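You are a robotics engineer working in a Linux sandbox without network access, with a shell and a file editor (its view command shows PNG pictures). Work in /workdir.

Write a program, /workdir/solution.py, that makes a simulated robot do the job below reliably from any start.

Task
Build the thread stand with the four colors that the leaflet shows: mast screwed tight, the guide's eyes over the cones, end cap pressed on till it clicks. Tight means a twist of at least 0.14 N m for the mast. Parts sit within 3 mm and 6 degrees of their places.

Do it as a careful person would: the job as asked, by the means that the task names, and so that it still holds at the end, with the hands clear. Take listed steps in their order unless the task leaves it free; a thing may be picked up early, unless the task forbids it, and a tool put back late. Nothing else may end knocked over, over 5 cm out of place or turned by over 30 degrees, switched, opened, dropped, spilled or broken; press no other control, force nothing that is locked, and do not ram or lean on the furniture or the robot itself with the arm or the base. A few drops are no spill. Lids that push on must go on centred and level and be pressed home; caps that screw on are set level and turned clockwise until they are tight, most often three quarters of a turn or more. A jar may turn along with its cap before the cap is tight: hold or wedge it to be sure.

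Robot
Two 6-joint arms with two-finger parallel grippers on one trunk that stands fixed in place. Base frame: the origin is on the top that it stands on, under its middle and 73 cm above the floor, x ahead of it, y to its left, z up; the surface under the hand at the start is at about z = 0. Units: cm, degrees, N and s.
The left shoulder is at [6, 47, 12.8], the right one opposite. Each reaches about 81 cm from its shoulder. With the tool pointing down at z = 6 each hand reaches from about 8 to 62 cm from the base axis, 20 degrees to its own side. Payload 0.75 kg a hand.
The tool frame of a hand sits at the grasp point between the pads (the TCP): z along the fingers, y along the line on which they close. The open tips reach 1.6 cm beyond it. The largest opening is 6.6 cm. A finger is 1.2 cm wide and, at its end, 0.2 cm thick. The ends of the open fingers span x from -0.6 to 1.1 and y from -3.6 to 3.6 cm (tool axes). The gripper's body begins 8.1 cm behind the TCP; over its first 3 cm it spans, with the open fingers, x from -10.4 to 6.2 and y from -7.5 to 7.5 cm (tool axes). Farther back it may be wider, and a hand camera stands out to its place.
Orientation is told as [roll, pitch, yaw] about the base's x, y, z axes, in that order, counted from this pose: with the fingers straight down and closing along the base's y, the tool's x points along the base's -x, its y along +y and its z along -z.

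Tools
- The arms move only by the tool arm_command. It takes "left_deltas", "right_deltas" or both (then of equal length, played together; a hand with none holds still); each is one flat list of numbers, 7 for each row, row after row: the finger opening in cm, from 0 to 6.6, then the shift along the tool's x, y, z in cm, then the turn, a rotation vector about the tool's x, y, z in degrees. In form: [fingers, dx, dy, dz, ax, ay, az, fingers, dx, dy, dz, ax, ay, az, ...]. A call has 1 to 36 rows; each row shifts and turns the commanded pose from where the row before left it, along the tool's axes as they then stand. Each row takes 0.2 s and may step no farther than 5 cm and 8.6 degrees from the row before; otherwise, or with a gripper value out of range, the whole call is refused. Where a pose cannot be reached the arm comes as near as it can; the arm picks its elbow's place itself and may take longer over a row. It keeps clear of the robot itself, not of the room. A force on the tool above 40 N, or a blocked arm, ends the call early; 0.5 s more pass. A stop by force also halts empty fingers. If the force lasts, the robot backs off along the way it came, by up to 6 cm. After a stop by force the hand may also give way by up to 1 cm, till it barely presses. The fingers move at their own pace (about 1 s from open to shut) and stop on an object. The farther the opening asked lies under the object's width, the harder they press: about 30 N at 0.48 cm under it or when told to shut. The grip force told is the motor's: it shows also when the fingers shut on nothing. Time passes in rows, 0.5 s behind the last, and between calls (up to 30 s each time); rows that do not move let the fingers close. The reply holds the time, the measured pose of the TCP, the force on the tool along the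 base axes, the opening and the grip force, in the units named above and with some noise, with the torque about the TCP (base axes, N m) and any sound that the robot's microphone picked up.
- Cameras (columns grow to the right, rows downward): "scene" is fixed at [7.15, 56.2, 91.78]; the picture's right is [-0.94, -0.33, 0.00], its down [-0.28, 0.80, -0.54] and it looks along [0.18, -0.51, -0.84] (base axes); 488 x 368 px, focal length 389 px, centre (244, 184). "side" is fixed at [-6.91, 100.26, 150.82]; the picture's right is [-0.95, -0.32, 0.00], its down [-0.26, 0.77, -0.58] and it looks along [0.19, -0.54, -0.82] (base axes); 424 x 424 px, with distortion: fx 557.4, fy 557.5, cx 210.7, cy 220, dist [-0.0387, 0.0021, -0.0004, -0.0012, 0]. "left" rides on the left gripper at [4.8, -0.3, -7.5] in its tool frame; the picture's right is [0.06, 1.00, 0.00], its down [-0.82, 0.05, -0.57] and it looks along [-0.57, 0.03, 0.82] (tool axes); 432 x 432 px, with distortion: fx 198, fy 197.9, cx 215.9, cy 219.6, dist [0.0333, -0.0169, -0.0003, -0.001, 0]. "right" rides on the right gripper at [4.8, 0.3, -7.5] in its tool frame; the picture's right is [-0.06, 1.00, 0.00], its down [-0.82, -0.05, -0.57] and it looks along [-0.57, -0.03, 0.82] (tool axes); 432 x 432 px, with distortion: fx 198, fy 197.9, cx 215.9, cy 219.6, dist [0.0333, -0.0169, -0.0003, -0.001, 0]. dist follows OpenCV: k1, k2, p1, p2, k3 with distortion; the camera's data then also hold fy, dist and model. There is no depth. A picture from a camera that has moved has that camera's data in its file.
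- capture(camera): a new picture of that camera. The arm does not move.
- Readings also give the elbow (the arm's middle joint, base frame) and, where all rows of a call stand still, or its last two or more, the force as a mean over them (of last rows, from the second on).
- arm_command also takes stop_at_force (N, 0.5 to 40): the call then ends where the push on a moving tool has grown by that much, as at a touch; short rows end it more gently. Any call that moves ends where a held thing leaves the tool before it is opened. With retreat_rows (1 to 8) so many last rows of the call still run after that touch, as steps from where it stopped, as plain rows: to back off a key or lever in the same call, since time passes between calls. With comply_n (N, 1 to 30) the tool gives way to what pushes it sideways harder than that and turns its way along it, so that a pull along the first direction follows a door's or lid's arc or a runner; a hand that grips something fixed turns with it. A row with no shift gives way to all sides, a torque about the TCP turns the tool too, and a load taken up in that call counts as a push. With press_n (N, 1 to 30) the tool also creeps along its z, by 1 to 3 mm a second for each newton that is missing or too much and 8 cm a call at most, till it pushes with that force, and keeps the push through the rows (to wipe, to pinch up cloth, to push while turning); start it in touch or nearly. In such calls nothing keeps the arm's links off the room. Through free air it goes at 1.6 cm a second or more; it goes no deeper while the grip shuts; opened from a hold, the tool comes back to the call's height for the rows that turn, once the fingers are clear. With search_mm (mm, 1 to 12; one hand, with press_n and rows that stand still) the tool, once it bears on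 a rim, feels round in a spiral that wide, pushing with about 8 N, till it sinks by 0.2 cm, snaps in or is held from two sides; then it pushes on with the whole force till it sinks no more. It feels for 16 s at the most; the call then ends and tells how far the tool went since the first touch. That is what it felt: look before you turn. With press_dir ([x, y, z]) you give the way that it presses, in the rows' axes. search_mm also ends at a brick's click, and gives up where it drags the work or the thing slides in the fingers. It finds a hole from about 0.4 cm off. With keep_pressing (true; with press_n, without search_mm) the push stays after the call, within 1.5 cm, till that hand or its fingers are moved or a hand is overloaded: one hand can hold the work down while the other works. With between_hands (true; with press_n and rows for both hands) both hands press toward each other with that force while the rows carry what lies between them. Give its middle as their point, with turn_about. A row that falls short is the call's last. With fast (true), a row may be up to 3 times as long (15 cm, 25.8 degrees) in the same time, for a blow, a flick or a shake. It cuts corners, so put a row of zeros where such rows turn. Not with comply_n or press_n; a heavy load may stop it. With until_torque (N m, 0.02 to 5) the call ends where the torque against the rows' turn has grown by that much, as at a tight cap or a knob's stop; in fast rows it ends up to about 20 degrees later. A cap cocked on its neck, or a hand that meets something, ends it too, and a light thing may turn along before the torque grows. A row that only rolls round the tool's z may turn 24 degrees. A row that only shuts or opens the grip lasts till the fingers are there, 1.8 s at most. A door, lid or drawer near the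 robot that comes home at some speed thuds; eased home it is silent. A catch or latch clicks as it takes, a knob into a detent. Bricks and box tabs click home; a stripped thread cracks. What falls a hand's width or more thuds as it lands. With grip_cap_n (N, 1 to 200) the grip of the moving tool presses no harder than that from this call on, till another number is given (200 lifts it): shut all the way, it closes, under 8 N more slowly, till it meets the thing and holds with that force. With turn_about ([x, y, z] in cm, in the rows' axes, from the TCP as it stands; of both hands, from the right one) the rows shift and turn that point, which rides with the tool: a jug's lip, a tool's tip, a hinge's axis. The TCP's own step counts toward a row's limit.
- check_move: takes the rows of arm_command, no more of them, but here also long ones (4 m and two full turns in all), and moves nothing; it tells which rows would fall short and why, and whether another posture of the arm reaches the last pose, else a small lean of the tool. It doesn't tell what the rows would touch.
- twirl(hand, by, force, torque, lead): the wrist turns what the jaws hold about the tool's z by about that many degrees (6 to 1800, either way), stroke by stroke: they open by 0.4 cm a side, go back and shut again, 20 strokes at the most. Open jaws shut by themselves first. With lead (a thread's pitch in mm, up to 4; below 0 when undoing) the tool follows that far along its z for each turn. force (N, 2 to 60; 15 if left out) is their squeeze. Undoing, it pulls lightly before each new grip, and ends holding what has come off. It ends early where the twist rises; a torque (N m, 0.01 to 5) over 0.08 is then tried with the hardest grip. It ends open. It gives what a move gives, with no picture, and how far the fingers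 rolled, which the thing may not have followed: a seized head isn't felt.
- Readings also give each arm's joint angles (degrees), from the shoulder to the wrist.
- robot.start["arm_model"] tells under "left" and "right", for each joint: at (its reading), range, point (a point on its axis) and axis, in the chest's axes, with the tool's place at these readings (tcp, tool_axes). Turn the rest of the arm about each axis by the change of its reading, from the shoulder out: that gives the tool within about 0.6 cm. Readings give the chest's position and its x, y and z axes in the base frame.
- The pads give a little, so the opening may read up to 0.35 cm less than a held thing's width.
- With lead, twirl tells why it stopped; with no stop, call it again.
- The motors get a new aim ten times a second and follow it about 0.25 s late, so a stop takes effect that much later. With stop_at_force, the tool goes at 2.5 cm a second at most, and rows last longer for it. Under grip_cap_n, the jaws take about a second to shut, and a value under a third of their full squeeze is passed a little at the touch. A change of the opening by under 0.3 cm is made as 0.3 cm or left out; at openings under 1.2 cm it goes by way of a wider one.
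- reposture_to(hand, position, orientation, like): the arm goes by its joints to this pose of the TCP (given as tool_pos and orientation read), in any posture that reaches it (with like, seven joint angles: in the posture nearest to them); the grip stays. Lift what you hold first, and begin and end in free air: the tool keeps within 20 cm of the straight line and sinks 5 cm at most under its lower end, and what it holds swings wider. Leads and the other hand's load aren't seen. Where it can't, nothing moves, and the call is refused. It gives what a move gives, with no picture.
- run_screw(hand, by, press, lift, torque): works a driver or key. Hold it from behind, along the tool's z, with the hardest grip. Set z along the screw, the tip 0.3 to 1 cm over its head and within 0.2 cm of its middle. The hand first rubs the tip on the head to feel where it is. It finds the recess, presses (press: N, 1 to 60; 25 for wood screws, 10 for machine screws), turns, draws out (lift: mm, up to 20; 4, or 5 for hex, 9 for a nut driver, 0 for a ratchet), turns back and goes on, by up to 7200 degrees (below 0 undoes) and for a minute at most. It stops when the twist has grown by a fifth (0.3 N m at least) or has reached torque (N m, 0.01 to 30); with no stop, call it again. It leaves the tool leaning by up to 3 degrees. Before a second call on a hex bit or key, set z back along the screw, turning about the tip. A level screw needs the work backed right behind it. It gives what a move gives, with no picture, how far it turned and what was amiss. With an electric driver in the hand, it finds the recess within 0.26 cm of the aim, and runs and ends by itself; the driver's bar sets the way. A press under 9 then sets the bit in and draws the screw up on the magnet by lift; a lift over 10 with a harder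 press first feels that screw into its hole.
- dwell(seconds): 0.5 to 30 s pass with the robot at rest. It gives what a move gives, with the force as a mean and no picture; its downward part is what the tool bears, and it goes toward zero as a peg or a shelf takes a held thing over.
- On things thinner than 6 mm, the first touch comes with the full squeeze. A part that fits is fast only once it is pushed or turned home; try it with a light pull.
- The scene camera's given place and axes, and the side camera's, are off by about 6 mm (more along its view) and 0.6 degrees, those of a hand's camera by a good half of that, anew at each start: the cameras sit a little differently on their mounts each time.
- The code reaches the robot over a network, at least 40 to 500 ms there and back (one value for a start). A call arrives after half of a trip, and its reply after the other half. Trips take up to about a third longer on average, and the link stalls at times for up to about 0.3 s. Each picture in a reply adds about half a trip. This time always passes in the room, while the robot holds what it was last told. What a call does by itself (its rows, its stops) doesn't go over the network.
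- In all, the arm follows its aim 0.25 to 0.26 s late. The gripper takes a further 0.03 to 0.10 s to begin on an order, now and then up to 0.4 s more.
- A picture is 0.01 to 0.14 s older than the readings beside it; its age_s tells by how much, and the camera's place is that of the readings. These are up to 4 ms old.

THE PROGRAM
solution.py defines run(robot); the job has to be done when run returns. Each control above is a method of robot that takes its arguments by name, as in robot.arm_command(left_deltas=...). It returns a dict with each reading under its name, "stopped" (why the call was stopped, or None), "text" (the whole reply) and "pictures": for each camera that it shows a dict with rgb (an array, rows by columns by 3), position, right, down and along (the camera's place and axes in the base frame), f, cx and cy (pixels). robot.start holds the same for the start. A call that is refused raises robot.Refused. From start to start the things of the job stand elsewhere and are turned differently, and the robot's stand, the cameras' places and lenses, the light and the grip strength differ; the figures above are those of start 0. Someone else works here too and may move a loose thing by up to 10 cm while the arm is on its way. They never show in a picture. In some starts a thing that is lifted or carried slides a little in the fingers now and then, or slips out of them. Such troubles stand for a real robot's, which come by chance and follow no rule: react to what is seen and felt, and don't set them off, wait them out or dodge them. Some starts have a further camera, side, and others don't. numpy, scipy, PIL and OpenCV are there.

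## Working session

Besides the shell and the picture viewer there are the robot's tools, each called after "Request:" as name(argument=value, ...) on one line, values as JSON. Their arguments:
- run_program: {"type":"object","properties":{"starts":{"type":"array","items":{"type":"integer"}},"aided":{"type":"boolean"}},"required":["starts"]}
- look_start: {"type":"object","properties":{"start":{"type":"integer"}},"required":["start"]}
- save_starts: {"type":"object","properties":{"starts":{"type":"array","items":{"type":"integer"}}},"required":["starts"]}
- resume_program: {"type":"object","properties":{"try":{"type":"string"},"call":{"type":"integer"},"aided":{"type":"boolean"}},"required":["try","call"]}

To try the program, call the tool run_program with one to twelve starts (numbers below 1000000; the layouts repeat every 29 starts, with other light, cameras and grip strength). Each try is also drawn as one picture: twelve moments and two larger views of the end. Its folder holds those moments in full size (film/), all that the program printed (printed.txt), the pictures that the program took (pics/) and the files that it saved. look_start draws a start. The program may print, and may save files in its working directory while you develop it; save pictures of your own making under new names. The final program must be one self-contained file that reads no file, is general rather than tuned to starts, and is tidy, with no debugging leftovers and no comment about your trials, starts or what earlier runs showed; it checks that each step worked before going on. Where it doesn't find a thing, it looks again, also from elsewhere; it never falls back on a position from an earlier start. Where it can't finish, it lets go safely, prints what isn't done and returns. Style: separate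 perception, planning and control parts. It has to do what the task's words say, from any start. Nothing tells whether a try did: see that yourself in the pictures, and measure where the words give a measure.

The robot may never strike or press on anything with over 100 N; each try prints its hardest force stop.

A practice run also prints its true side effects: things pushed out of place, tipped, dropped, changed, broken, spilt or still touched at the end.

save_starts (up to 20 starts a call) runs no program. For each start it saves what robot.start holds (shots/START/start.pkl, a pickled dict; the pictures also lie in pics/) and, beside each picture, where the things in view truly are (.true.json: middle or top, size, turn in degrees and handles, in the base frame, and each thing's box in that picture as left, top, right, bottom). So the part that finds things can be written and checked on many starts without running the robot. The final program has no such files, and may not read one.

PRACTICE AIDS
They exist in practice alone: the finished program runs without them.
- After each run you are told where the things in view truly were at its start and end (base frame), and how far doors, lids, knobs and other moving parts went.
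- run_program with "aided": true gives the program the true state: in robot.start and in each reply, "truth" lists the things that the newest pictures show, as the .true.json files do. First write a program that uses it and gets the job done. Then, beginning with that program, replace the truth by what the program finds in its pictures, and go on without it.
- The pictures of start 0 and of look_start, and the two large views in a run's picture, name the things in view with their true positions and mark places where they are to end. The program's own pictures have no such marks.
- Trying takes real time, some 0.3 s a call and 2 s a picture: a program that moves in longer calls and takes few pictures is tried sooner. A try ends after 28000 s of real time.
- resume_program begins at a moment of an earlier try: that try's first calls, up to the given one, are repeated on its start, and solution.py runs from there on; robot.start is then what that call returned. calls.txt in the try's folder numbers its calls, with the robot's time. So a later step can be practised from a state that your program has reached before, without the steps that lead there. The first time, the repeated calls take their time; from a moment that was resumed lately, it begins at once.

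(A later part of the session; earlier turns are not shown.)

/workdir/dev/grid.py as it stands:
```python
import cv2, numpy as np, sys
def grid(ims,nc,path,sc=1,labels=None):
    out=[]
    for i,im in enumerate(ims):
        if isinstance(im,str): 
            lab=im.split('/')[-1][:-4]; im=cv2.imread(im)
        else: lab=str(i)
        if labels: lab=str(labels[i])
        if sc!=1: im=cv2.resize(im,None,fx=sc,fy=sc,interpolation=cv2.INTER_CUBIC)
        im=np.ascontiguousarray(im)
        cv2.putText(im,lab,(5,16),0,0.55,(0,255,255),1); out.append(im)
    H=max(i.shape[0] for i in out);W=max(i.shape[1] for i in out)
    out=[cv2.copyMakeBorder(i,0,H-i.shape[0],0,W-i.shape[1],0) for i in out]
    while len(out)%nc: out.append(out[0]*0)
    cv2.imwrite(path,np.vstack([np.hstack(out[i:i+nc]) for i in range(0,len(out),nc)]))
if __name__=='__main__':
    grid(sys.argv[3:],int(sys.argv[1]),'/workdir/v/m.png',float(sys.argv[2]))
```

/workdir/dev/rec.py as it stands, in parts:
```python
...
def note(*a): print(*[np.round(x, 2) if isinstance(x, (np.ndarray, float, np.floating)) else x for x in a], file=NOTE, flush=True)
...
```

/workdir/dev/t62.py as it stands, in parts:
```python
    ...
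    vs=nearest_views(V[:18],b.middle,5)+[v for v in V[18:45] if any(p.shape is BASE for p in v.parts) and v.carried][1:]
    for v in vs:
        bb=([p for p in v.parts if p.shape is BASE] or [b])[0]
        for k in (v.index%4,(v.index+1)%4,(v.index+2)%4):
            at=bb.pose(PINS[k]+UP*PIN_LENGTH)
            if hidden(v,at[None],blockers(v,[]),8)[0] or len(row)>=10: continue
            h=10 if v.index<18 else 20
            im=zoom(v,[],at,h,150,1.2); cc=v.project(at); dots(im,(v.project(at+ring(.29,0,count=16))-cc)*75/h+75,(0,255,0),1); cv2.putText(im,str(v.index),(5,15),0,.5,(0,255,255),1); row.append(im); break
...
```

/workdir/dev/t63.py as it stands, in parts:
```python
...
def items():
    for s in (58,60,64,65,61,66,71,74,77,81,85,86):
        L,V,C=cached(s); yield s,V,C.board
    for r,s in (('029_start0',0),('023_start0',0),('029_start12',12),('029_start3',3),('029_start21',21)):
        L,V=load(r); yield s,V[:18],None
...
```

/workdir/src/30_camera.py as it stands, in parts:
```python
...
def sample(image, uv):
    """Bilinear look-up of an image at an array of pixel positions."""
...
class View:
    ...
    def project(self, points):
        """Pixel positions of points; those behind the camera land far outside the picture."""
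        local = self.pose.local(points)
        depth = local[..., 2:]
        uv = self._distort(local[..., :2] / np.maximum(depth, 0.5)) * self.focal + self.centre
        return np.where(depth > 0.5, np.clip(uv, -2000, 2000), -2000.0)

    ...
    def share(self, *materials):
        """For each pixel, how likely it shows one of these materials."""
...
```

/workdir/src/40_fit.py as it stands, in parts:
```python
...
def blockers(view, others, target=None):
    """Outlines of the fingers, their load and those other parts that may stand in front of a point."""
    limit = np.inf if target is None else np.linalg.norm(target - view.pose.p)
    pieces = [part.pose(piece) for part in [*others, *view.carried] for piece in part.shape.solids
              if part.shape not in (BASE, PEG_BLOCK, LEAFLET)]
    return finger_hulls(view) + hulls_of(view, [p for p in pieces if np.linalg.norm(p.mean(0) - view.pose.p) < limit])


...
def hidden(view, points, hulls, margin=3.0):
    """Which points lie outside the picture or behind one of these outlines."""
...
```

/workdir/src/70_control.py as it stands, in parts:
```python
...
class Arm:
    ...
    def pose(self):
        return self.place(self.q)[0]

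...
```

```bash
cd /workdir && cat dev/rec.py dev/sum.sh dev/show.sh dev/t98.py dev/S.py; dev/sum.sh 038
```

```text
import resource, pickle, time, traceback, json
np.set_printoptions(suppress=True, linewidth=200)
REC = {'views': [], 'calls': [], 'marks': {}, 'fits': []}
RESUME = None
NOTE = open('note.txt', 'a')
def note(*a): print(*[np.round(x, 2) if isinstance(x, (np.ndarray, float, np.floating)) else x for x in a], file=NOTE, flush=True)
def pp(p): return 'p%s t%.1f/%.0f y%.1f' % (np.round(p.p, 2), p.tilt, heading(p.axis), p.yaw)
def pr(p): return None if p is None else (p.p, p.R)
SHAPES = {s.name: s for s in INVENTORY}
def pstate(parts): return [(p.shape.name, pr(p.pose), pr(p.seat)) for p in parts]
def unstate(l):
    out = []
    for n, p, s in l: out.append(Part(SHAPES[n], Pose(*p))); out[-1].seat = s and Pose(*s)
    return out
def _slim(v):
    d = dict(v.__dict__); d.pop('cache'); d.pop('pixels')
    for k in ('read', 'pose', 'tool', 'read_tool'): d[k] = pr(d[k])
    d['carried'] = pstate(v.carried); return d
def wrap_method(owner, name, before=None, after=None):
    inner = getattr(owner, name)
    def outer(*a, **k):
        state = before(*a, **k) if before else None
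        r = inner(*a, **k)
        if after: after(state, r, *a, **k)
        return r
    setattr(owner, name, outer)
def _pic(_, v, self, arm):
    v.index = len(REC['views']); v.call = self.robot.n; REC['views'].append(v); cv2.imwrite('v%d.png' % v.index, v.pixels)
    if v.index > 70 or v.index > 18 and REC.get('step') is not None:
        for i, old in enumerate(REC['views'][:-20] if REC.get('step') is None else REC['views'][:-2]):
            if not isinstance(old, dict): REC['views'][i] = _slim(old)
wrap_method(Hands, 'picture', after=_pic)
def _look(_, v, self, arm): v.parts = pstate(self.room.parts); v.board = pr(self.room.board)
wrap_method(Worker, 'look', after=_look)
LAST = []
_fit_pose = fit_pose
def fit_pose(*a, **k):
    f = _fit_pose(*a, **k); LAST.append(f); return f
def _refit0(self, part, views): LAST.clear(); return part.pose
def _refit1(old, r, self, part, views):
    note(' refit', part.shape.name, 'v%d' % views[0].index, len(views), pp(part.pose), 'moved', part.pose.p - old.p, ' '.join('%.2f/%d' % (f.share, f.count) for f in LAST[:1] + ([best_fit(LAST[1:])] if LAST[1:] else [])), '' if r else 'FAILED')
    REC['fits'].append((part.shape.name, [v.index for v in views], pr(old), pr(part.pose)))
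wrap_method(Room, 'refit', _refit0, _refit1)
_fit_load = fit_load
def fit_load(view, load, others):
    old = load.pose; LAST.clear(); ok = _fit_load(view, load, others)
    if not LAST: note(' blind', 'v%d' % view.index, 'g%.2f' % view.opening); return ok
    f = best_fit(LAST); turn = rotvec(load.pose.R @ old.R.T); g = old.local([0, 0, 0])
    note(' load', 'v%d' % view.index, 'slid', load.pose(g), 'turned', turn, '%.2f/%d' % (f.share, f.count), 'WIDE' if len(LAST) > 5 else '', '' if ok else 'LOST', 'g%.2f' % view.opening); return ok
wrap_method(Worker, 'pick', lambda self, part, arm, hold, tool, lift: note('PICK', part.shape.name, arm.hand, 'lean %.0f' % hold.lean, pp(part.pose), 'q', arm.solve(tool).round(0)))
wrap_method(Worker, 'put_down', lambda self, arm, tool: note('PUTDOWN', arm.hand, pp(tool)))
wrap_method(Worker, 'inspect', after=lambda _, r, self, part: note('INSPECTED', pp(part.pose)))
wrap_method(Worker, 'survey', lambda self, turn, step=None: note('SURVEY', turn))
wrap_method(Worker, 'settle', lambda self, *a: self.hands.robot.n, lambda n, r, self, arm, pose, tol: note(' settled', self.hands.robot.n - n, arm.pose.p - pose.p))
wrap_method(Worker, 'travel', after=lambda _, r, self, arm, pose: note(' travelled', arm.hand, arm.pose.p - pose.p))
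wrap_method(Room, 'take_stock', after=lambda _, r, self, *a: note('STOCK', len(self.parts), 'board', self.calibration.x[-3:], *['\n   %s %s' % (p.shape.name, pp(p.pose)) for p in self.parts]))
wrap_method(Calibration, 'solve', after=lambda _, r, *a: note('CALIB', r))
wrap_method(Assembler, 'insert', lambda self, arm, step, tool: (mark(self, 'insert%d' % REC['step']), note('INSERT', arm.hand, 'q', arm.solve(tool).round(0))))
TRACE = []
def _nudge(*a): TRACE.append(a[-3].pose(a[-1]))
wrap_method(Hands, 'nudge', _nudge)
def _feel(_, r, self, arm, foot, top, up, play):
    T = np.array(TRACE + [arm.pose(foot)]) - top(foot); h = T @ up
    note('FEEL', r[0], 'off', r[1][:2], 'h', h, 'side', np.linalg.norm(T - h[:, None] * up, axis=1), 'Fz', arm.force[2])
wrap_method(Assembler, 'feel', lambda *a: TRACE.clear(), _feel)
wrap_method(Search, 'likeliest', after=lambda _, r, self: r.any() and note('AIMED', r))
wrap_method(Assembler, 'lower', after=lambda _, r, self, arm, seat: note('LOWER', r, seat.local(arm.pose(arm.load.pose.p)), 'F', arm.force))
wrap_method(Assembler, 'press_cap', lambda self: (mark(self, 'press'), note('DOME')), lambda _, r, self: note('PRESS True'))
wrap_method(Assembler, 'start_thread', lambda self, arm: arm.pose, lambda q, r, self, arm: note('THREAD', rotvec(arm.pose.R @ q.R.T), arm.pose.p - q.p, arm.torque))
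wrap_method(Assembler, 'screw', lambda self: (mark(self, 'screw'), note('SCREW')))
wrap_method(Assembler, 'tighten', after=lambda _, r, self, arm, path: note('TIGHTEN', r, arm.hand, arm.torque, 'lean', angle_between(arm.pose.axis, -UP)))
wrap_method(Assembler, 'align_guide', lambda self: (mark(self, 'align'), note('ALIGN')), lambda _, r, self: note('ALIGNED', pp(self.room.one(GUIDE).seat)))
def _seated(_, r, self, step):
    if r: note('SEATED', step.shape.name, *[pp(step.seat.inverse() @ p.seat) for p in self.room.all(step.shape) if p.seat and step.accepts(self.room.one(BASE).pose, p.pose)])
wrap_method(Assembler, 'seated', after=_seated)
def _trouble(self, text): Exception.__init__(self, text); note('TROUBLE', text, [f.name for f in traceback.extract_stack()[-6:-1]])
Trouble.__init__ = _trouble
def _persist(self, step, troubles): REC['step'] = step.index; mark(self, 'step%d' % step.index); note('STEP', step.index, step.shape.name, 'MB', resource.getrusage(resource.RUSAGE_SELF).ru_maxrss // 1024)
wrap_method(Assembler, 'persist', _persist)
_steps = assembly_steps
def assembly_steps(colours):
    steps = _steps(colours)
    for i, s in enumerate(steps): s.index = i
    return steps[RESUME[2]['step'] if RESUME else 0:]
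def mark(c, name):
    cal = c.hands.calibration
    REC['marks'].setdefault(name, pickle.loads(pickle.dumps((c.hands.robot.n, dict(step=REC['step'], cal=(cal.x, cal.mean, cal.info), parts=pstate(c.room.parts), gains=c.hands.gains,
        arms=[(a.way, a.aim, None, a.grip, a.width, a.load and pstate([a.load])) for a in c.arms])))))
_read = Assembler.read_leaflet
def read_leaflet(c):
    if not RESUME: return _read(c)
    s = RESUME[2]; cal = c.hands.calibration; cal.x, cal.mean, cal.info = s['cal']; c.hands.gains = s['gains']; c.room.parts = unstate(s['parts']); c.hands.robot.n = RESUME[0]
    c.hands.note(c.hands.robot.dwell(seconds=.5))
    for a, (a.way, a.aim, a.play, a.grip, a.width, l) in zip(c.arms, s['arms']): a.load = l and unstate(l)[0]
    if s.get('recover'):
        for a in c.arms:
            a.way = np.zeros(6); a.resume()
            if a.load: a.aim = a.read_q.copy()
        REC['step'] = s['step']; c.recover(); c.survey(0, assembly_steps(['blue', 'white', 'black', 'beige'])[0])
    for m in c.room.all(MAST): m.screwed = s['step'] >= 9
    return ['blue', 'white', 'black', 'beige']
Assembler.read_leaflet = read_leaflet
class Logged:
    def __init__(s, robot): s.r = robot; s.start = robot.start; s.Refused = robot.Refused; s.n = 0
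    def __getattr__(s, name):
        def call(**k):
            try: r = getattr(s.r, name)(**k)
            except s.Refused as e: note('REFUSED', e); raise
            s.n += 1
            if name != 'capture':
                hs = [h for h in ('left', 'right') if h + '_deltas' in k]
                note('  #%d %.1fs' % (s.n, r['clock']), {a: b for a, b in k.items() if not a.endswith('_deltas')} or '', *[
                    '%s n%d %s %s F%s T%s g%.2f/%.0f' % (h[0], len(k.get(h + '_deltas', ())) // 7, r[h + '_tool_pos'], r[h + '_orientation'], r[h + '_contact_force'], r[h + '_torque'], r[h + '_opening'], r[h + '_gripper_force']) for h in hs], r['stopped'] or '')
                extra = [l for l in r['text'].split('\n') if not l.startswith(('left', 'right', 'clock', 'chest', 'stops so far'))]
                if extra: note('TEXT', ' | '.join(extra)[:300])
                REC['calls'].append((s.n, k, {a: b for a, b in r.items() if a != 'pictures'}))
            elif r.get('truth'):
                REC['calls'].append((s.n, k, {'truth': r['truth']}))
            return r
        return call
_run = run
def run(robot):
    robot = Logged(robot)
    try: _run(robot)
    except Exception: print(traceback.format_exc()[-600:]); note('CRASH', traceback.format_exc())
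    note('CALLS', robot.n, 'MB', resource.getrusage(resource.RUSAGE_SELF).ru_maxrss // 1024, 'cpu', time.process_time())
    pickle.dump(dict(REC, start={k: v for k, v in robot.start.items() if k != 'pictures'}, views=[v if isinstance(v, dict) else _slim(v) for v in REC['views']]), open('log.pkl', 'wb'))
#!/bin/bash
for d in /workdir/runs/$1_start*; do echo -n "$(basename $d) "; grep -h "^STEP\|^FEEL\|^LOWER\|TROUBLE\|TIGHTEN\|PRESS\|PUTDOWN\|CRASH" $d/note.txt | awk '/^STEP/{printf " |%s:",$2;next} /^FEEL/{printf "%s",($2=="True"?"+":"-");next} /^LOWER/{printf "%s",($2=="True"?"":"L");next} /^PUTDOWN/{printf ">";next} /^TROUBLE/{printf "!";next} {printf "%s%s",substr($1,1,1),substr($2,1,1)}'; echo " $(grep -h CALLS $d/note.txt)"; grep -h "TROUBLE\|REFUSED" $d/note.txt | cut -c1-110 | sed "s/'outer', //g" | uniq -c | head -8; done
#!/bin/bash
# show.sh RUN from to [width]
awk -v a="^STEP $2 " -v b="^STEP $3 " '$0~a{p=1} $0~b{p=0} p' /workdir/runs/$1/note.txt | grep -v "^   [a-z]\|^ travelled\|^ settled\|^TEXT stopped" | awk '/^SURVEY/{s=1;print} /^STOCK/{s=0} !s' | cut -c1-${4:-160}
# on-pin fits, real and phantom, on recorded surveys
from S import *
import multiprocessing as mp,os,re
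def work(run):
    L,V=load(run); out=[]; step=None; S_=[]; last=17
    txt=open(f'/workdir/runs/{run}/note.txt').read().split('\n')
    for l in txt:
        if l.startswith('STEP'): step=int(l.split()[1])
        m=re.search(r' v(\d+) ',l)
        if l.startswith('SURVEY') and step is not None: S_.append(step)
    # surveys = runs of >=16 consecutive views alternating hands
    i=18; groups=[]
    while i+16<=len(V):
        if all(V[i+k].hand==('left','right')[k%2] for k in range(16)): groups.append(V[i:i+16]); i+=16
        else: i+=1
    steps=assembly_steps(['blue','white','black','beige'])
    for views in groups[:2]:
        parts=next((V[j].parts for j in range(views[0].index-1,17,-1) if V[j].parts),[]); bases=[p for p in parts if p.shape is BASE]
        if not bases: continue
        b=bases[0].pose; done=[any(p.seat and p.shape is s.shape and s.accepts(b,p.pose) for p in parts) for s in steps]
        for k,s in enumerate(steps):
            if not done[k] and not (k<4 or k<8 and done[k-4] or k==8 or k>8 and done[k-1]): continue
            if k<4 and done[k+4]: continue
            for shape in ([s.shape] if done[k] or not 4<=k<8 else [CONES[c] for c in ('black','white','beige')]):
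                others=[p for p in parts if not(p.shape is shape and (shape is not HOLDER or s.accepts(b,p.pose)))]
                poses=s.stations(b); vs=nearest_views(views,poses[0](shape.pieces[0].mean(0)),7)
                f=best_fit(fit_pose(vs,shape,p,(3,3,2,.15,.15,.4),others,WIDE_SEARCH[1:]) for st in poses for p in (leanings(shape,st)[::6]))
                out.append((shape.name,done[k],f.share,f.count,f.support,run))
        for v in views: v.cache={}
    return out
if __name__=='__main__':
    runs=[os.path.basename(d[:-8]) for d in sorted(glob.glob('/workdir/runs/03[3-8]_start*/log.pkl'))]
    with mp.Pool(2) as P: R=sum(P.map(work,runs,1),[])
    pickle.dump(R,open('/workdir/v/onpin.pkl','wb'))
    for n in sorted({r[0] for r in R}):
        for d in (True,False):
            x=sorted([r for r in R if r[0]==n and r[1]==d],key=lambda r:r[2]*(1 if d else -1))
            print(n,'REAL' if d else 'none',len(x),' '.join('%.2f/%d/%.0f'%r[2:5] for r in x[:5]))
import sys,glob,pickle,time; sys.path.insert(0,'/workdir/dev')
for _f in sorted(glob.glob('/workdir/src/*.py')): exec(compile(open(_f).read(),_f,'exec'))
from grid import grid
np.set_printoptions(suppress=True,linewidth=200,precision=2)
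def rpose(st,h): return Pose(st[h+'_tool_pos'],Rotation.from_euler('xyz',st[h+'_orientation'],degrees=True).as_matrix()@TOOL_DOWN)
def probe_views(run):
    L=pickle.load(open(run+'/log.pkl','rb')); st=L[0]['r']; ch={h:Chain(st,h) for h in('left','right')}; V=[]
    for e in L:
        if e['kind']=='cap' and e['c'] in ch:
            h=e['c']; v=View(e['r']['pictures'][h],h,np.array(e['state'][h+'_joint angles'])[Chain.JOINTS],rpose(e['state'],h),e['state'][h+'_opening']); v.balance(np.ones(3)); V.append(v)
    return ch,V

def shot_views(s):
    st=pickle.load(open(f'/workdir/shots/{s}/start.pkl','rb')); ch={h:Chain(st,h) for h in('left','right')}; V=[]
    for h in ch:
        v=View(st['pictures'][h],h,np.array(st[h+'_joint angles'])[Chain.JOINTS],rpose(st,h),st[h+'_opening']); v.balance(np.ones(3)); V.append(v)
    return ch,V
def bgr(v,sc=1,gain=1):
    im=np.clip(v.colour*gain,0,255).astype(np.uint8)[:,:,::-1].copy()
    return im if sc==1 else cv2.resize(im,None,fx=sc,fy=sc,interpolation=cv2.INTER_CUBIC)
def dots(im,uv,col,sc=1):
    for u in np.reshape(uv,(-1,2)):
        x,y=np.round((u+.5)*sc-.5).astype(int)
        if 0<=x<im.shape[1] and 0<=y<im.shape[0]: im[y:y+1+(sc>1.5),x:x+1+(sc>1.5)]=col
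def overlay(v,parts,sc=2,gain=1.3,metal=True):
    im=bgr(v,sc,gain)
    for p in parts:
        P,n=contour(v,[p.pose(x) for x in p.shape.pieces],finger_hulls(v),(),3); dots(im,v.project(P),(255,0,255),sc)
        if metal and p.shape.plain:
            P,n=contour(v,[p.pose(x) for x in p.shape.plain],finger_hulls(v),(),4); dots(im,v.project(P),(255,255,0),sc)
    return im
def zoom(v,parts,at,half=60,n=380,gain=1.3):
    c=v.project(np.array(at,float)); sc=n/2/half
    M=np.array([[sc,0,n/2-c[0]*sc],[0,sc,n/2-c[1]*sc]]); im=cv2.warpAffine(bgr(v,1,gain),M,(n,n),flags=cv2.INTER_CUBIC)
    for p in parts:
        for pcs,h,col in ((p.shape.pieces,p.shape.holes,(255,0,255)),(p.shape.plain,[],(255,255,0))):
            if pcs: P,_=contour(v,[p.pose(x) for x in pcs],finger_hulls(v)); dots(im,(v.project(P)-c)*sc+n/2,col,1)
    return im
SHAPES={s.name:s for s in INVENTORY}
def unstate(l):
    out=[]
    for n,p,s in l: out.append(Part(SHAPES[n],Pose(*p))); out[-1].seat=s and Pose(*s)
    return out
def pp(p): return 'p%s t%.1f/%.0f y%.1f' % (np.round(p.p, 2), p.tilt, heading(p.axis), p.yaw)
def load(run):
    f=glob.glob(f'/workdir/runs/{run}/log.pkl')[0]; L=pickle.load(open(f,'rb')); V=[]
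    for d in L['views']:
        d=dict(d); px=d.pop('rgb',None); v=View.__new__(View); v.__dict__.update(d); v.cache={}; v.carried=unstate(d.get('carried',[])); v.parts=unstate(d.get('parts',[]))
        v.pixels=px if px is not None else cv2.imread(f[:-7]+'v%d.png'%d['index'])
        for k in ('read','pose','tool','read_tool'): setattr(v,k,Pose(*d[k]))
        V.append(v)
    return L,V
def recal(run):
    L,V=load(run); ch={h:Chain(L['start'],h) for h in('left','right')}; C=Calibration(ch); q=C.solve(V); return L,V,C,q
038_start100  |0:+ |1:+ |2:+ |3:+ |4:>+ |5:+ |6:>+ |7:>+ |8:+TT!TT |9:!+ |10:-+-PT CALLS 538 MB 267 cpu 70.95
      1 TROUBLE the mast does not get tight ['persist', 'do', 'screw']
      1 TROUBLE the fingers did not close on the thread guide as they should ['persist', 'do', 'fit', 'pick']
038_start101  |0:+ |1:+ |2:+ |3:+ |4:+ |5:+ |6:!!>-+ |7:>+ |8:+TT |9:>+ |10:+-PT CALLS 504 MB 265 cpu 79.54
      2 TROUBLE the black cone is not where it was ['persist', 'do', 'fit', 'pick']
038_start102  |0:+ |1:+ |2:+ |3:!+ |4:>+ |5:+ |6:+ |7:+ |8:----+TT |9:+ |10:+-PT CALLS 494 MB 275 cpu 59.47
      1 TROUBLE a cone holder is no longer where it was ['pick', 'look', 'check']
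038_start103  |0:+ |1:+ |2:+ |3:+ |4:-+ |5:-+ |6:+ |7:+ |8:---+TT |9:>+ |10:>+!!!!!!! CALLS 664 MB 267 cpu 76.46
      1 TROUBLE the end cap is not where it was put ['do', 'fit', 'insert', 'release']
      5 TROUBLE there is no end cap that can be brought to its seat ['persist', 'do', 'fit', 'grasp']
      1 TROUBLE gave up on the end cap ['<module>', 'run', 'run', 'persist']
038_start104  |0:+ |1:+ |2:+ |3:+ |4:+ |5:+ |6:+ |7:+ |8:+TT |9:>+ |10:+-PT CALLS 402 MB 267 cpu 69.71
038_start105  |0:+ |1:+ |2:+ |3:+ |4:-+ |5:+ |6:+ |7:+ |8:--------------+TT |9:>+L+ |10:-+-PT CALLS 654 MB 268 cpu 65.6
038_start106  |0:+L+ |1:--+ |2:-+ |3:+ |4:+ |5:+ |6:+ |7:>+ |8:+TT |9:+ |10:+-PT CALLS 451 MB 266 cpu 50.69
038_start108  |0:+ |1:+ |2:+ |3:>+ |4:!+ |5:+ |6:+ |7:+ |8:----+TT |9:>+ |10:+-PT CALLS 527 MB 275 cpu 60.9
      1 TROUBLE the blue cone is not where it was ['persist', 'do', 'fit', 'pick']
038_start110  |0:--+ |1:+ |2:+ |3:+ |4:+ |5:+ |6:! |7:+ |8:+TT |9:+ |10:+-PT CALLS 420 MB 267 cpu 55.92
      1 TROUBLE a black cone is no longer where it was ['pick', 'look', 'check']
038_start111  |0:+ |1:+ |2:+ |3:+ |4:+ |5:+ |6:+ |7:!+ |8:+TT |9:>>+ |10:+-PT CALLS 466 MB 267 cpu 55.39
      1 TROUBLE a beige cone is no longer where it was ['pick', 'look', 'check']
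038_start112  |0:+ |1:+ |2:+ |3:>+ |4:+ |5:+ |6:+ |7:+ |8:+TT |9:>+ |10:+-PT CALLS 433 MB 267 cpu 51.68
```

```bash
cd /workdir && cat src/30_camera.py | sed -n 1,150p
```

```text
# ======================================================================================
# Perception: pictures and self-calibration
# ======================================================================================
BOARD_TOP = 0.9
BOARD_HALF = np.array([13.5, 45.0])
BOARD_COLOUR = np.array([76.0, 112.0, 93.0])
PAPER_WHITE = 205.0
BOARD_GRID = 5.08
BOARD_GRID_ORIGIN = np.array([2.16, 2.54])

# Balanced colour, how far its hue strays, and how much darker and lighter it gets (log scale).
MATERIALS = {
    "board": ((70, 104, 86), 0.07, 0.4, 0.2),
    "table": ((171, 163, 132), 0.04, 0.3, 0.2),
    "yellow": ((142, 109, 26), 0.25, 0.4, 0.3),
    "beige": ((134, 115, 82), 0.06, 0.3, 0.25),
    "red": ((111, 32, 26), 0.2, 0.4, 0.4),
    "blue": ((32, 44, 71), 0.12, 0.4, 0.3),
    "white": ((165, 163, 156), 0.05, 0.25, 0.4),
    "slate": ((60, 61, 63), 0.05, 0.25, 0.25),
    "black": ((28, 28, 27), 0.08, 0.8, 0.2),
}


def sample(image, uv):
    """Bilinear look-up of an image at an array of pixel positions."""
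    flat = np.asarray(uv, np.float32).reshape(-1, 2)
    count = len(flat)
    flat = np.vstack([flat, np.zeros((256 - count % 256, 2), np.float32)]).reshape(-1, 256, 2)
    values = cv2.remap(image, flat, None, cv2.INTER_LINEAR, borderMode=cv2.BORDER_REPLICATE)
    return values.reshape((-1,) + image.shape[2:])[:count].reshape(np.shape(uv)[:-1] + image.shape[2:])


def blur(image, sigma):
    return cv2.GaussianBlur(image, (0, 0), sigma)


def grow(mask, pixels):
    """A mask grown by so many pixels, or shrunk if the number is negative."""
    kernel = cv2.getStructuringElement(cv2.MORPH_ELLIPSE, (2 * abs(pixels) + 1,) * 2)
    return (cv2.dilate if pixels > 0 else cv2.erode)(mask.astype(np.uint8), kernel) > 0


def peak_offsets(score, offsets, curve=None):
    """For each row, where the score peaks (between samples) and how high."""
    curve = score if curve is None else curve
    k = np.clip(score.argmax(1), 1, score.shape[1] - 2)
    i = np.arange(len(k))
    a, b, c = curve[i, k - 1], curve[i, k], curve[i, k + 1]
    fine = np.clip(0.5 * (a - c) / np.minimum(a - 2 * b + c, -1e-9), -1, 1)
    return offsets[k] + fine * (offsets[1] - offsets[0]), score[i, k]


def material_odds(colour):
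    """Likelihood of each material for balanced colours (an array that ends in r, g, b)."""
    logs = np.log(np.asarray(colour, np.float32) + 10)
    redness, blueness = logs[..., 0] - logs[..., 1], logs[..., 2] - logs[..., 1]
    light = logs.mean(-1)
    odds = {}
    for name, (rgb, hue_spread, darker, lighter) in MATERIALS.items():
        r, g, b = (float(v) for v in np.log(np.array(rgb) + 10.0))
        off = light - (r + g + b) / 3
        cost = (((redness - (r - g)) ** 2 + (blueness - (b - g)) ** 2) / hue_spread ** 2
                + np.where(off < 0, off / darker, off / lighter) ** 2)
        odds[name] = (1 + cost / 5) ** -4 / (hue_spread * 10)
    total = sum(odds.values()) + 1e-4
    return {name: value / total for name, value in odds.items()}


class View:
    """One picture with its lens and its place. `pose` is the best estimate of the true place."""

    def __init__(self, picture, hand, q, tool, opening):
        self.pixels, self.gains = np.asarray(picture["rgb"], np.uint8), np.ones(3)
        u, _, vt = np.linalg.svd(np.array([picture["right"], picture["down"], picture["along"]], float).T)
        self.read = self.pose = Pose(picture["position"], u @ vt)
        self.focal = np.array([picture["f"], picture.get("fy", picture["f"])], float)
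        self.centre = np.array([picture["cx"], picture["cy"]], float) - 0.5
        self.dist = np.array(picture.get("dist", np.zeros(5)), float)
        self.size = np.array(self.pixels.shape[1::-1])
        self.hand, self.q, self.opening = hand, q, opening
        self.read_tool = self.tool = tool
        self.carried, self.cache = [], {}

    @property
    def rgb(self):
        return self.pixels.astype(np.float32)

    @property
    def colour(self):
        """The picture without its exposure and colour cast."""
        return self.pixels * self.gains.astype(np.float32)

    def _distort(self, xy):
        k1, k2, p1, p2, k3 = self.dist
        x, y = xy[..., 0], xy[..., 1]
        r2 = np.minimum(x * x + y * y, 2.8)
        k = 1 + r2 * (k1 + r2 * (k2 + r2 * k3))
        return np.stack([x * k + 2 * p1 * x * y + p2 * (r2 + 2 * x * x),
                         y * k + p1 * (r2 + 2 * y * y) + 2 * p2 * x * y], -1)

    def project(self, points):
        """Pixel positions of points; those behind the camera land far outside the picture."""
        local = self.pose.local(points)
        depth = local[..., 2:]
        uv = self._distort(local[..., :2] / np.maximum(depth, 0.5)) * self.focal + self.centre
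        return np.where(depth > 0.5, np.clip(uv, -2000, 2000), -2000.0)

    def lens_rays(self, uv):
        seen = (np.asarray(uv, float) - self.centre) / self.focal
        xy = seen
        for _ in range(4):
            xy = xy + seen - self._distort(xy)
        return np.concatenate([xy, np.ones_like(xy[..., :1])], -1)

    def rays(self, uv):
        return self.lens_rays(uv) @ self.pose.R.T

    def on_level(self, uv, z):
        rays = self.rays(uv)
        return self.pose.p + rays * ((z - self.pose.p[2]) / np.minimum(rays[..., 2:], -1e-3))

    def inside(self, uv, margin=1.0):
        return ((uv >= margin) & (uv <= self.size - 1 - margin)).all(-1)

    def green(self):
        if "green" not in self.cache:
            r, g, b = np.moveaxis(blur(self.rgb, 0.8) + 2, -1, 0)
            self.cache["green"] = grow(grow((g > 1.15 * r) & (g > 1.05 * b) & (g > 18), -1), 1)
        return self.cache["green"]

    def balance(self, gains):
        """Takes out exposure and colour cast by the board's green, or else with the gains given."""
        bare = grow(self.green(), -2)
        if bare.sum() > 1500:
            pixels = self.rgb[bare]
            lit = pixels[pixels[:, 1] >= np.percentile(pixels[:, 1], 40)]
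            gains = BOARD_COLOUR / np.median(lit, axis=0)
        self.gains = gains
        return gains

    def tone(self):
        """The picture on a scale in which equal steps are about equally telling."""
        if "tone" not in self.cache:
            level = self.colour.mean(2, keepdims=True)
            self.cache["tone"] = (0.5 * self.colour + 1.5 * (self.colour - level)) / 60.0
        return self.cache["tone"]

    def light(self):
        """For each pixel, how likely it shows a lit face and not a hole."""
```

```bash
cd /workdir && cat src/65_plan.py
```

```text
# ======================================================================================
# Planning: steps, holds and relays
# ======================================================================================
LIFT = 4.0
HOVER = 1.6


class Hold:
    """The tool's pose on a part, the part's width between the pads, and how little it is liked."""

    def __init__(self, pose, width, cost=0.0):
        self.pose, self.width = pose, width
        self.lean = angle_between(pose.axis, -UP)
        self.cost = cost + (self.lean / 15) ** 2
        self.wide, self.loose = min(width + 2.1, FULL_OPENING), min(width + 1.4, FULL_OPENING)


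def held(load, width):
    """The hold that the hand has on its load."""
    pose = load.pose.inverse()
    return Hold(flat_pose(0, 0, 0, 90 - heading(pose.R[:, 1])) @ pose if load.shape.spins else pose, width)


def round_holds(height, width, leans, back=0.0, cost=0.0):
    return [Hold(tool_pose(UP * height, 0, lean) @ Pose((0, 0, -back)), width, cost) for lean in leans]


def guide_holds(y, width, cost=0.0):
    """Holds across the guide's stem or hub, as low as the finger tips allow. The camera should look
    at it steeply and from the hub's side, or else the bar hides much."""
    holds = []
    for yaw, lean in itertools.product((90, -90), np.radians(range(-40, 41, 10))):
        pose = tool_pose((0, y, 0.25 + 1.6 * np.cos(lean) + 0.65 * abs(np.sin(lean))), yaw, np.degrees(lean))
        flatness = max(0, np.degrees(lean) - 10) / 12
        holds.append(Hold(pose.shifted(pose.axis * [0, -0.6, 0]), width, cost + flatness ** 2 + (1 + flatness) * (yaw == 90)))
    return holds


class Handling:
    """How a sort of part is held and fitted. It meets its pin `entry` above its seat and goes on if it is
    within `play` of it, in a hold that leans by `lean` at most. Set down tipped by up to `slack`, it rights
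    itself. `relay` is the cost of setting it down on its way."""

    def __init__(self, holds, entry, play, lean, slack, relay=6.0):
        self.holds, self.entry, self.play, self.lean, self.slack, self.relay = holds, entry, play, lean, slack, relay


HANDLING = {
    HOLDER: Handling(round_holds(2.4, 3.8, (0, 10, 20, 30, 40), 0.2) + round_holds(2.0, 3.9, (-60, 60)), 6.2, 0.18, 43, 22),
    MAST: Handling(round_holds(19.6, 2.5, (0, 8, 15, 22, 30)), 0.86, 0.11, 36, 0, relay=40.0),
    GUIDE: Handling(guide_holds(-2.9, 1.2) + guide_holds(0.0, 2.6, 3.0), 2.55, 0.14, 50, 0),
    CAP: Handling(round_holds(1.0, 2.1, (0, 10, 20, 30), 1.05) + round_holds(1.0, 2.1, (-55, 55), 1.05), 1.15, 0.16, 38, 22),
    **{cone: Handling(round_holds(7.2, 4.4, (0, 10, 20, 30, 40, 48)) + round_holds(6.5, 4.4, (-52, -44, 44, 52), cost=1.0),
                      5.75, 0.5, 58, 8) for cone in CONES.values()},
}
# The low edge of the shut finger tips on the cap's dome; the fingers astride the guide's bar, near an end.
DOME_HOLDS = [Hold(tool_pose(UP * CAP_HEIGHT, yaw, lean) @ Pose((-0.65 * np.sign(lean), 0, -1.6)), 0.0)
              for yaw in range(0, 360, 20) for lean in (0, 10, 20, 30)]
BAR_HOLDS = [Hold(tool_pose((x, -4.9, 1.2), yaw, lean), 1.0)
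             for x in (-8.5, 8.5) for yaw in (0, 180) for lean in range(-30, 31, 15)]


class Search:
    """Where a pin may really be, as offsets from where it is seen, after each miss."""
    OFFSETS = block(np.linspace(-0.8, 0.8, 41), np.linspace(-0.8, 0.8, 41), (0,))

    def __init__(self, play):
        self.play, self.odds = play, (1 + np.sum(self.OFFSETS ** 2, 1) / (1.5 * play) ** 2) ** -2

    def missed(self, offset):
        self.odds *= 1 - 0.7 * np.exp(-np.sum((self.OFFSETS - offset)[:, :2] ** 2, 1) / self.play ** 2)

    def likeliest(self):
        return self.OFFSETS[ndimage.gaussian_filter(self.odds.reshape(41, 41), 2.5).argmax()]


class Step:
    """Fitting one part: its seat on the base, and the part that it goes onto."""

    def __init__(self, shape, on_support, support=BASE, support_seat=(0, 0, 0)):
        self.shape, self.on_support, self.support = shape, on_support, support
        self.seat, self.handling = Pose(on_support + support_seat), HANDLING[shape]

    def stations(self, base):
        """Poses of the part on its pin, from the seat upward."""
        return [base @ self.seat.raised(height) for height in np.arange(0, self.handling.entry, 1.0)]

    def accepts(self, base, pose):
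        """Whether a part at this pose sits on the seat."""
        at = (base @ self.seat).inverse() @ pose
        wobble = 0.06 * self.seat.p[2]
        return (np.hypot(*at.p[:2]) < 0.45 + wobble and -0.9 < at.p[2] < (0.8 if self.shape is CAP else 0.45)
                and at.tilt < (4 if self.shape is MAST else 9) and (self.shape.spins or abs(at.yaw) < 2.5))


def assembly_steps(colours):
    """The leaflet's steps in their order. The mast's seat is the start of its thread."""
    mast = BOSS + UP * MAST_SEATED
    return ([Step(HOLDER, pin + UP * 0.1) for pin in PINS]
            + [Step(CONES[colour], pin + UP * 0.55) for colour, pin in zip(colours, PINS)]
            + [Step(MAST, BOSS + UP * MAST_STARTED), Step(GUIDE, UP * COLLAR[1], MAST, mast),
               Step(CAP, UP * HUB_HEIGHT, GUIDE, mast + UP * COLLAR[1])])


def look_alikes(shape, pose, count=24):
    """The poses in which a part looks just as in this one."""
    if not shape.spins:
        return [pose]
    plain = Pose(pose.p, rot(UP * heading(pose.axis)) @ rot([0, pose.tilt, 0]))
    return [plain @ flat_pose(0, 0, 0, 360 * k / count) for k in range(count)]


def cheapest(options):
    return min(options, key=lambda option: option[0], default=(np.inf,))


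class Planner:
    """Finds the easiest way to bring a part to its seat: straight there, or by way of a free spot,
    where it changes hands or holds."""

    def __init__(self, room, arms, step):
        self.room, self.arms, self.step, self.shape = room, arms, step, step.shape
        self.seat = room.one(BASE).pose @ step.seat
        self.candidates = [part for part in room.all(self.shape) if not part.seat]
        self.lone = self.candidates[0] if len(self.candidates) == 1 else None
        self.space = functools.cache(lambda arm, opening, ignore: Space(room, arm, opening, ignore=ignore))
        self.fitting, self.from_spot = functools.cache(self._fitting), functools.cache(self._from_spot)

    def lift(self, pose):
        """The shift that frees a part, also from its pin."""
        on_pin = np.hypot(*self.seat.local(pose.p)[:2]) < 2 and self.seat.local(pose.p)[2] > -1
        return self.seat.axis * (self.step.handling.entry + HOVER) if on_pin else UP * LIFT

    def taking(self, arm, hold, pose, part, count=24, limit=np.inf):
        """(cost, tool pose) for picking a part up."""
        tools = [alike @ hold.pose for alike in look_alikes(self.shape, pose, count)]
        options = [((pose.tilt > 45) * (angle_between(tool.axis, -UP) / 25) ** 2, tool)
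                   for tool in tools if abs(tool.R[2, 1]) < 0.4 and tool.axis[2] < -0.6]
        return self.space(arm, hold.wide, part).best(options, self.lift(pose), limit)

    def _fitting(self, arm, hold):
        """(cost, tool pose) for putting a held part on its seat."""
        if hold.lean > self.step.handling.lean:
            return np.inf, None
        options = [(hold.cost, alike @ hold.pose) for alike in look_alikes(self.shape, self.seat)]
        return self.space(arm, hold.loose, self.lone).best(options, self.seat.axis * (self.step.handling.entry + HOVER))

    def setting(self, arm, hold, spot, limit):
        """(cost, tool pose) for setting a held part down on a spot, tipped if the hold leans far."""
        tipped = min(self.step.handling.slack, max(0, hold.lean - 36)) * np.sign(hold.pose.axis[0])
        pose = Pose(R=rot([0, tipped, 0]))
        tips = (pose @ hold.pose)(finger_shape(round(hold.loose, 1)).corners)
        tool = pose.raised(-min(pose(self.shape.corners)[:, 2].min(), tips[:, 2].min() - 0.1)) @ hold.pose
        options = [(hold.cost / 4, alike @ tool) for alike in look_alikes(self.shape, spot, 12)]
        return self.space(arm, hold.loose, self.lone).best(options, UP * LIFT, limit)

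    def spots(self):
        """Poses on the board, or on the table before it, with room all round; the nearest to the seat first."""
        board, obstacles = self.room.board, self.space(self.arms[0], FULL_OPENING, self.lone).obstacles
        found, yaws = [], [0] if self.shape.spins else range(0, 360, 30)
        for x, y, yaw in itertools.product((-21, -18, -9, -6, -3, 0, 3, 6, 9), range(-36, 37, 4), yaws):
            pose = board @ flat_pose(x, y, 0, yaw)
            outline = pose(self.shape.corners[::3] * [1, 1, 0])[:, None] + ring(1.5, 0.0, count=4)
            ground = ground_height(board, outline)
            pose.p[2] = ground.max()
            if np.ptp(ground) == 0 and outline[..., 0].min() > 9 and self.shape.distance(pose.local(obstacles)) > 2.0:
                found.append(pose)
        return sorted(found, key=lambda pose: flat_distance(pose.p, self.seat.p))

    def finishes(self):
        """The arms and holds that can fit the part, the best first: (cost, arm, hold)."""
        options = [(self.fitting(arm, hold)[0], arm, hold) for arm in self.arms for hold in self.step.handling.holds]
        return sorted((option for option in options if option[0] < np.inf), key=lambda option: option[0])

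    def _from_spot(self, spot):
        best = self.finishes[0][0] + 12
        for cost, arm, hold in self.finishes:
            if cost < best:
                best = min(best, cost + self.taking(arm, hold, spot, self.lone, 12, best - cost)[0])
        return best if best < self.finishes[0][0] + 12 else np.inf

    def relaying(self, arm, hold, limit):
        """(cost, tool pose) for setting a held part down so that it gets to its seat from there."""
        best = (np.inf, None)
        floor = self.step.handling.relay + self.finishes[0][0] if self.finishes else np.inf
        for spot in self.spots if floor < limit else ():
            bound = min(limit, best[0] - 0.5) - floor
            cost, tool = self.setting(arm, hold, spot, bound) if bound > 0 else (np.inf, None)
            if tool:
                best = cheapest([best, (cost + self.step.handling.relay + self.from_spot(spot), tool)])
        return best

    def destination(self, arm, hold):
        """Where to take a held part: (tool pose, whether that is its seat)."""
        cost, tool = self.fitting(arm, hold)
        relay = self.relaying(arm, hold, cost - 1)
        if min(cost, relay[0]) == np.inf:
            return self.aside(arm, hold), False
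        return (relay[1], False) if relay[0] < cost - 1 else (tool, True)

    def aside(self, arm, hold):
        """A tool pose that sets a held part down on any free spot."""
        for spot in self.spots:
            tool = self.setting(arm, hold, spot, np.inf)[1]
            if tool:
                return tool
        raise Trouble(f"there is no room to set the {self.shape.name} down")

    def grasp(self):
        """Which part to pick up and how: (part, arm, hold, tool pose)."""
        takes = [(*self.taking(arm, hold, part.pose, part), part, arm, hold)
                 for part in self.candidates for arm in self.arms for hold in self.step.handling.holds]
        takes = sorted((take for take in takes if take[1]), key=lambda take: take[0] + take[4].cost / 4)
        best = cheapest((cost + self.fitting(arm, hold)[0], part, arm, hold, tool) for cost, tool, part, arm, hold in takes)
        tried = set()
        for cost, tool, part, arm, hold in takes:
            if (arm, hold) not in tried:
                tried.add((arm, hold))
                best = cheapest([best, (cost + self.relaying(arm, hold, best[0] - cost - 0.5)[0], part, arm, hold, tool)])
        if best[0] == np.inf:
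            raise Trouble(f"there is no {self.shape.name} that can be brought to its seat")
        return best[1:]


def thread_axis(base, mast):
    """The frame that the mast turns in, from where its collar is seen, half way down the thread."""
    collar = base.local(mast(UP * np.mean(COLLAR)))
    return base @ Pose((*collar[:2], BOSS[2] + (MAST_STARTED + MAST_SEATED) / 2))


def strokes(space, axis, hold):
    """The clockwise turns, in steps of 10 degrees, that a hand can make round the mast: lists of tool poses."""
    runs, last = [[]], None
    for angle in range(0, 720, 10):
        tool = axis @ flat_pose(0, 0, 0, -angle) @ hold
        q = space.posture(tool)
        if q is None or q[2] < 27 or abs(q[3]) > 50 or abs(q[5]) > 160:
            runs, q = runs + [[]], None
        elif last is not None and np.abs(q - last).max() > 30:
            runs.append([tool])
        else:
            runs[-1].append(tool)
        last = q
    return runs


def stroke(space, axis, hold):
    return max(strokes(space, axis, hold), key=len)


def screwing_plan(room, arms, mast):
    """The arm and the hold that turn the mast best: (arm, hold)."""
    options = []
    for arm, hold in itertools.product(arms, round_holds(19.6, 2.5, (0, 4, 8, 12, 16, 22, 30))):
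        space = Space(room, arm, hold.wide, ignore=mast)
        tools = stroke(space, mast.pose, hold.pose)
        if len(tools) > 5 and space.backed(tools[len(tools) // 2]):
            worst = max(strain(space.posture(tool) * [1, 1, 1, 1, 1, 0]) for tool in tools)
            options.append((40 / len(tools) + hold.lean / 5 + worst, arm, hold))
    if not options:
        raise Trouble("no hand can turn the mast")
    return cheapest(options)[1:]


def touching_plan(room, arms, part, holds):
    """The arm and the hold, of these, in which a fitted part is best reached: (arm, hold)."""
    spaces = [Space(room, arm, holds[0].wide, ignore=part) for arm in arms]
    best = cheapest((space.best([(hold.cost, part.pose @ hold.pose)], UP)[0], space.arm, hold)
                    for space in spaces for hold in holds)
    if best[0] == np.inf:
        raise Trouble(f"no hand can reach the {part.shape.name}")
    return best[1:]


def side_views(space, point):
    """Up to three tool poses from which the hand's camera sees a point from close by and from different sides."""
    outward, found = heading(point - space.arm.chain.shoulder), []
    for side in (-70, 0, 70):
        tools = [tool_pose(point, outward + side + turn, lean) @ Pose((-1, 0, -back))
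                 for turn in (-20, 0, 20) for lean in (10, 25, 40) for back in (8, 12)]
        options = [(strain(q) + abs(tool.tilt - 155) / 15 + np.linalg.norm(tool.p - point) / 4, tool)
                   for tool in tools for q in [space.posture(tool)] if q is not None and space.gap(q) > 2.5]
        found += cheapest(options)[1:]
    return found


def peeks(space, view, part):
    """Shifts of the hand after which a part shows well past the fingers and their load, and a held
    mast's socket shows against a plain patch of the base; the best first."""
    def cost(shift):
        points, _ = contour(view, [part.pose(piece) - shift for piece in part.shape.pieces], in_front)
        return np.linalg.norm(shift) - min(len(points), 42) / 3

    def free(shift):
        ways = [space.posture(view.tool.shifted(shift * share)) for share in (0.5, 1.0)]
        return not shift.any() or all(q is not None and space.gap(q) > 0.8 for q in ways)

    in_front = blockers(view, [])
    if space.load.shape is MAST:
        shifts = (PLAIN_PATCHES - backdrop(view, view.tool @ space.load.pose, part.pose)) @ part.pose.R.T
    else:
        reaches = (2.0, 4.0) if cost(np.zeros(3)) <= -14 else (1.5, 3.0, 4.5, 6.0, 8.0)
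        shifts = np.vstack([np.zeros(3)] + [ring(reach, 0.0, count=int(3 * reach)) for reach in reaches])
    return itertools.islice(filter(free, sorted(shifts, key=cost)), 5)
```

```bash
cd /workdir/dev && sed -n 150,175p ../src/30_camera.py && python3 - <<'E'
import re
s=open('t98.py').read()
s=s.replace("out.append((shape.name,done[k],f.share,f.count,f.support,run))","""fl=[]
                for v in vs:
                    P=f.pose(shape.skin); seen=~hidden(v,P,blockers(v,others,f.pose(shape.pieces[0].mean(0))))
                    fl.append(sample(v.share(*shape.materials),v.project(P[seen])) if seen.any() else np.zeros(0))
                fl=np.concatenate(fl+[np.zeros(1)]).mean()
                out.append((shape.name,done[k],f.share,f.count,f.support,fl,run,k,views[0].index))""")
s=s.replace("' '.join('%.2f/%d/%.0f'%r[2:5] for r in x[:5])","' '.join('%.2f/%d/%.0f/f%.2f'%r[2:6]+('' if d else ':%s:%d:%d'%r[6:]) for r in x[:5]), '| minfill' if d else '| maxfill', ' '.join('%.2f'%f for f in sorted([r[5] for r in x],reverse=not d)[:6])")
open('t98.py','w').write(s)
E
time python3 t98.py
```

```text
        """For each pixel, how likely it shows a lit face and not a hole."""
        if "light" not in self.cache:
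            self.cache["light"] = np.clip((self.colour[..., 0] - 60) / 70, 0, 1)
        return self.cache["light"]

    def share(self, *materials):
        """For each pixel, how likely it shows one of these materials."""
        if "materials" not in self.cache:
            odds = material_odds(blur(self.colour, 0.7))
            self.cache["materials"] = {name: (255 * value).astype(np.uint8) for name, value in odds.items()}
        if self.cache.get("asked") != materials:
            self.cache["asked"] = materials
            self.cache["share"] = sum(self.cache["materials"][name] / np.float32(255) for name in materials)
        return self.cache["share"]


def board_rim_points(view):
    """Pixels where the green board meets the bare table, with their outward normals."""
    green = view.green()
    if green.sum() < 200:
        return np.zeros((0, 2)), np.zeros((0, 2))
    r, g, b = np.moveaxis(blur(view.colour, 0.8) + 2, -1, 0)
    tan = (r > 0.9 * g) & (r < 1.2 * g) & (b < 0.89 * g) & (b > 0.6 * g)
    table = (tan | (view.rgb.max(2) > 248)) & (g > 1.1 * np.median(g[green]))
    soft = blur(green.astype(np.float32), 2.0)
    v, u = (index[::3] for index in np.nonzero(green & ~grow(green, -1)))
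beige cone REAL 16 0.64/196/49/f0.67 0.80/235/122/f0.66 0.84/270/119/f0.73 0.85/290/146/f0.72 0.85/242/111/f0.70 | minfill 0.66 0.67 0.67 0.69 0.70 0.70
beige cone none 39 0.23/62/-35/f0.03:038_start111:6:61 0.22/69/-50/f0.04:038_start110:5:55 0.20/106/-96/f0.02:035_start15:4:51 0.08/14/-55/f0.11:038_start101:6:72 0.07/17/-71/f0.06:038_start108:5:47 | maxfill 0.14 0.11 0.11 0.11 0.10 0.09
black cone REAL 16 0.15/21/-33/f0.25 0.82/51/19/f0.60 0.85/133/54/f0.62 0.94/186/86/f0.73 0.96/184/82/f0.65 | minfill 0.25 0.58 0.58 0.60 0.60 0.62
black cone none 39 0.99/200/97/f0.69:038_start111:6:61 0.88/274/125/f0.00:038_start110:5:55 0.83/406/174/f0.04:035_start15:4:51 0.61/108/24/f0.04:038_start110:6:55 0.56/81/9/f0.05:034_start26:6:44 | maxfill 0.69 0.10 0.10 0.08 0.08 0.08
blue cone REAL 21 0.02/7/-97/f0.00 0.68/240/69/f0.64 0.84/309/121/f0.66 0.86/325/134/f0.69 0.89/359/184/f0.71 | minfill 0.00 0.64 0.65 0.66 0.66 0.66
blue cone none 0  | maxfill 
cone holder REAL 39 0.06/28/-147/f0.00 0.13/33/-60/f0.02 0.14/35/-60/f0.03 0.71/117/44/f0.74 0.85/271/132/f0.73 | minfill 0.00 0.02 0.03 0.72 0.73 0.74
cone holder none 25 0.98/289/164/f0.87:034_start6:0:24 0.97/247/139/f0.85:035_start7:0:25 0.97/262/142/f0.92:033_start13:2:41 0.96/293/167/f0.92:035_start12:0:25 0.94/322/169/f0.90:035_start11:3:42 | maxfill 0.92 0.92 0.90 0.90 0.88 0.87
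end cap REAL 1 0.57/31/8/f0.85 | minfill 0.85
end cap none 3 0.35/17/-3/f0.05:038_start103:10:128 0.33/3/-1/f0.29:036_start11:10:43 0.24/18/-12/f0.04:038_start103:10:110 | maxfill 0.29 0.05 0.04
mast REAL 9 0.00/0/-0/f0.00 0.68/26/12/f0.42 0.73/91/38/f0.64 0.79/89/38/f0.65 0.80/114/51/f0.33 | minfill 0.00 0.33 0.38 0.42 0.48 0.51
mast none 25 0.78/245/108/f0.62:037_start23:8:41 0.72/289/103/f0.73:037_start23:8:25 0.65/303/76/f0.55:033_start7:8:67 0.36/54/-8/f0.81:038_start110:8:55 0.35/24/-5/f0.69:034_start5:8:80 | maxfill 0.81 0.73 0.69 0.62 0.55 0.40
thread guide REAL 4 0.85/328/121/f0.90 0.87/283/123/f0.90 0.88/271/121/f0.92 0.96/64/36/f0.83 | minfill 0.83 0.90 0.90 0.92
thread guide none 5 0.45/19/0/f0.19:038_start100:9:87 0.42/19/-0/f0.17:038_start100:9:106 0.16/53/-70/f0.22:033_start24:9:97 0.12/22/-44/f0.40:034_start15:9:77 0.00/0/-0/f0.00:033_start7:9:86 | maxfill 0.40 0.22 0.19 0.17 0.00
white cone REAL 19 0.01/4/-98/f0.00 0.68/152/59/f0.70 0.77/256/96/f0.57 0.90/150/64/f0.69 0.91/173/84/f0.57 | minfill 0.00 0.57 0.57 0.67 0.68 0.68
white cone none 39 0.98/308/159/f0.82:038_start110:5:55 0.23/125/-77/f0.07:035_start15:4:51 0.20/54/-45/f0.05:038_start111:6:61 0.09/17/-53/f0.11:038_start101:6:72 0.07/33/-136/f0.10:038_start108:7:47 | maxfill 0.82 0.24 0.13 0.11 0.11 0.10
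real	1m8.813s
user	2m8.977s
sys	0m2.301s
```

```bash
cd /workdir && for f in runs/03[0-8]_start*/note.txt; do awk -v f=$f '/^STEP/{s=$3" "$4} /^PICK/{n=0} /^ load/{ if ($0~/LOST/) {n++; if(n>=2) print f, s, n} else n=0 }' $f; done | cut -c1-100; echo; python3 - <<'E'
import glob,re,numpy as np,collections
D=collections.defaultdict(list)
for f in sorted(glob.glob('runs/03[5-8]_start*/note.txt')):
    first=False
    for l in open(f):
        if l.startswith('PICK'): first=True; name=l.split()[2] if l.split()[1]!='mast' else 'mast'
        if first and l.startswith(' load') and 'LOST' not in l:
            m=re.search(r'slid \[([^\]]*)\]',l); D[name].append([float(x) for x in m.group(1).split()]); first=False
for k,v in D.items(): v=np.array(v); print(k,len(v),np.median(v,0).round(2),np.percentile(np.abs(v),[50,90,100],axis=0).round(2).tolist())
E
```

```text
runs/030_start4/note.txt thread guide 2
runs/030_start4/note.txt thread guide 3
runs/030_start4/note.txt thread guide 4
runs/030_start4/note.txt thread guide 5
runs/030_start4/note.txt thread guide 6
runs/030_start4/note.txt thread guide 7
runs/030_start4/note.txt thread guide 8
runs/030_start4/note.txt thread guide 9
runs/030_start4/note.txt thread guide 10
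runs/030_start4/note.txt thread guide 11
runs/038_start103/note.txt end cap 2
runs/038_start103/note.txt end cap 3
runs/038_start103/note.txt end cap 4

holder 78 [0.06 0.   0.04] [[0.06, 0.06, 0.04], [0.11, 0.12, 0.08], [0.2, 0.2, 0.11]]
cone 87 [ 0.07  0.01 -0.07] [[0.07, 0.05, 0.08], [0.17, 0.11, 0.22], [0.26, 0.26, 0.41]]
mast 19 [-0.03 -0.05  0.01] [[0.03, 0.08, 0.03], [0.08, 0.17, 0.06], [0.12, 0.25, 0.08]]
guide 36 [ 0.02 -0.02  0.  ] [[0.03, 0.07, 0.05], [0.06, 0.25, 0.1], [0.13, 0.34, 0.17]]
cap 20 [-0.03 -0.    0.1 ] [[0.04, 0.07, 0.11], [0.08, 0.16, 0.15], [0.14, 0.33, 0.16]]
```

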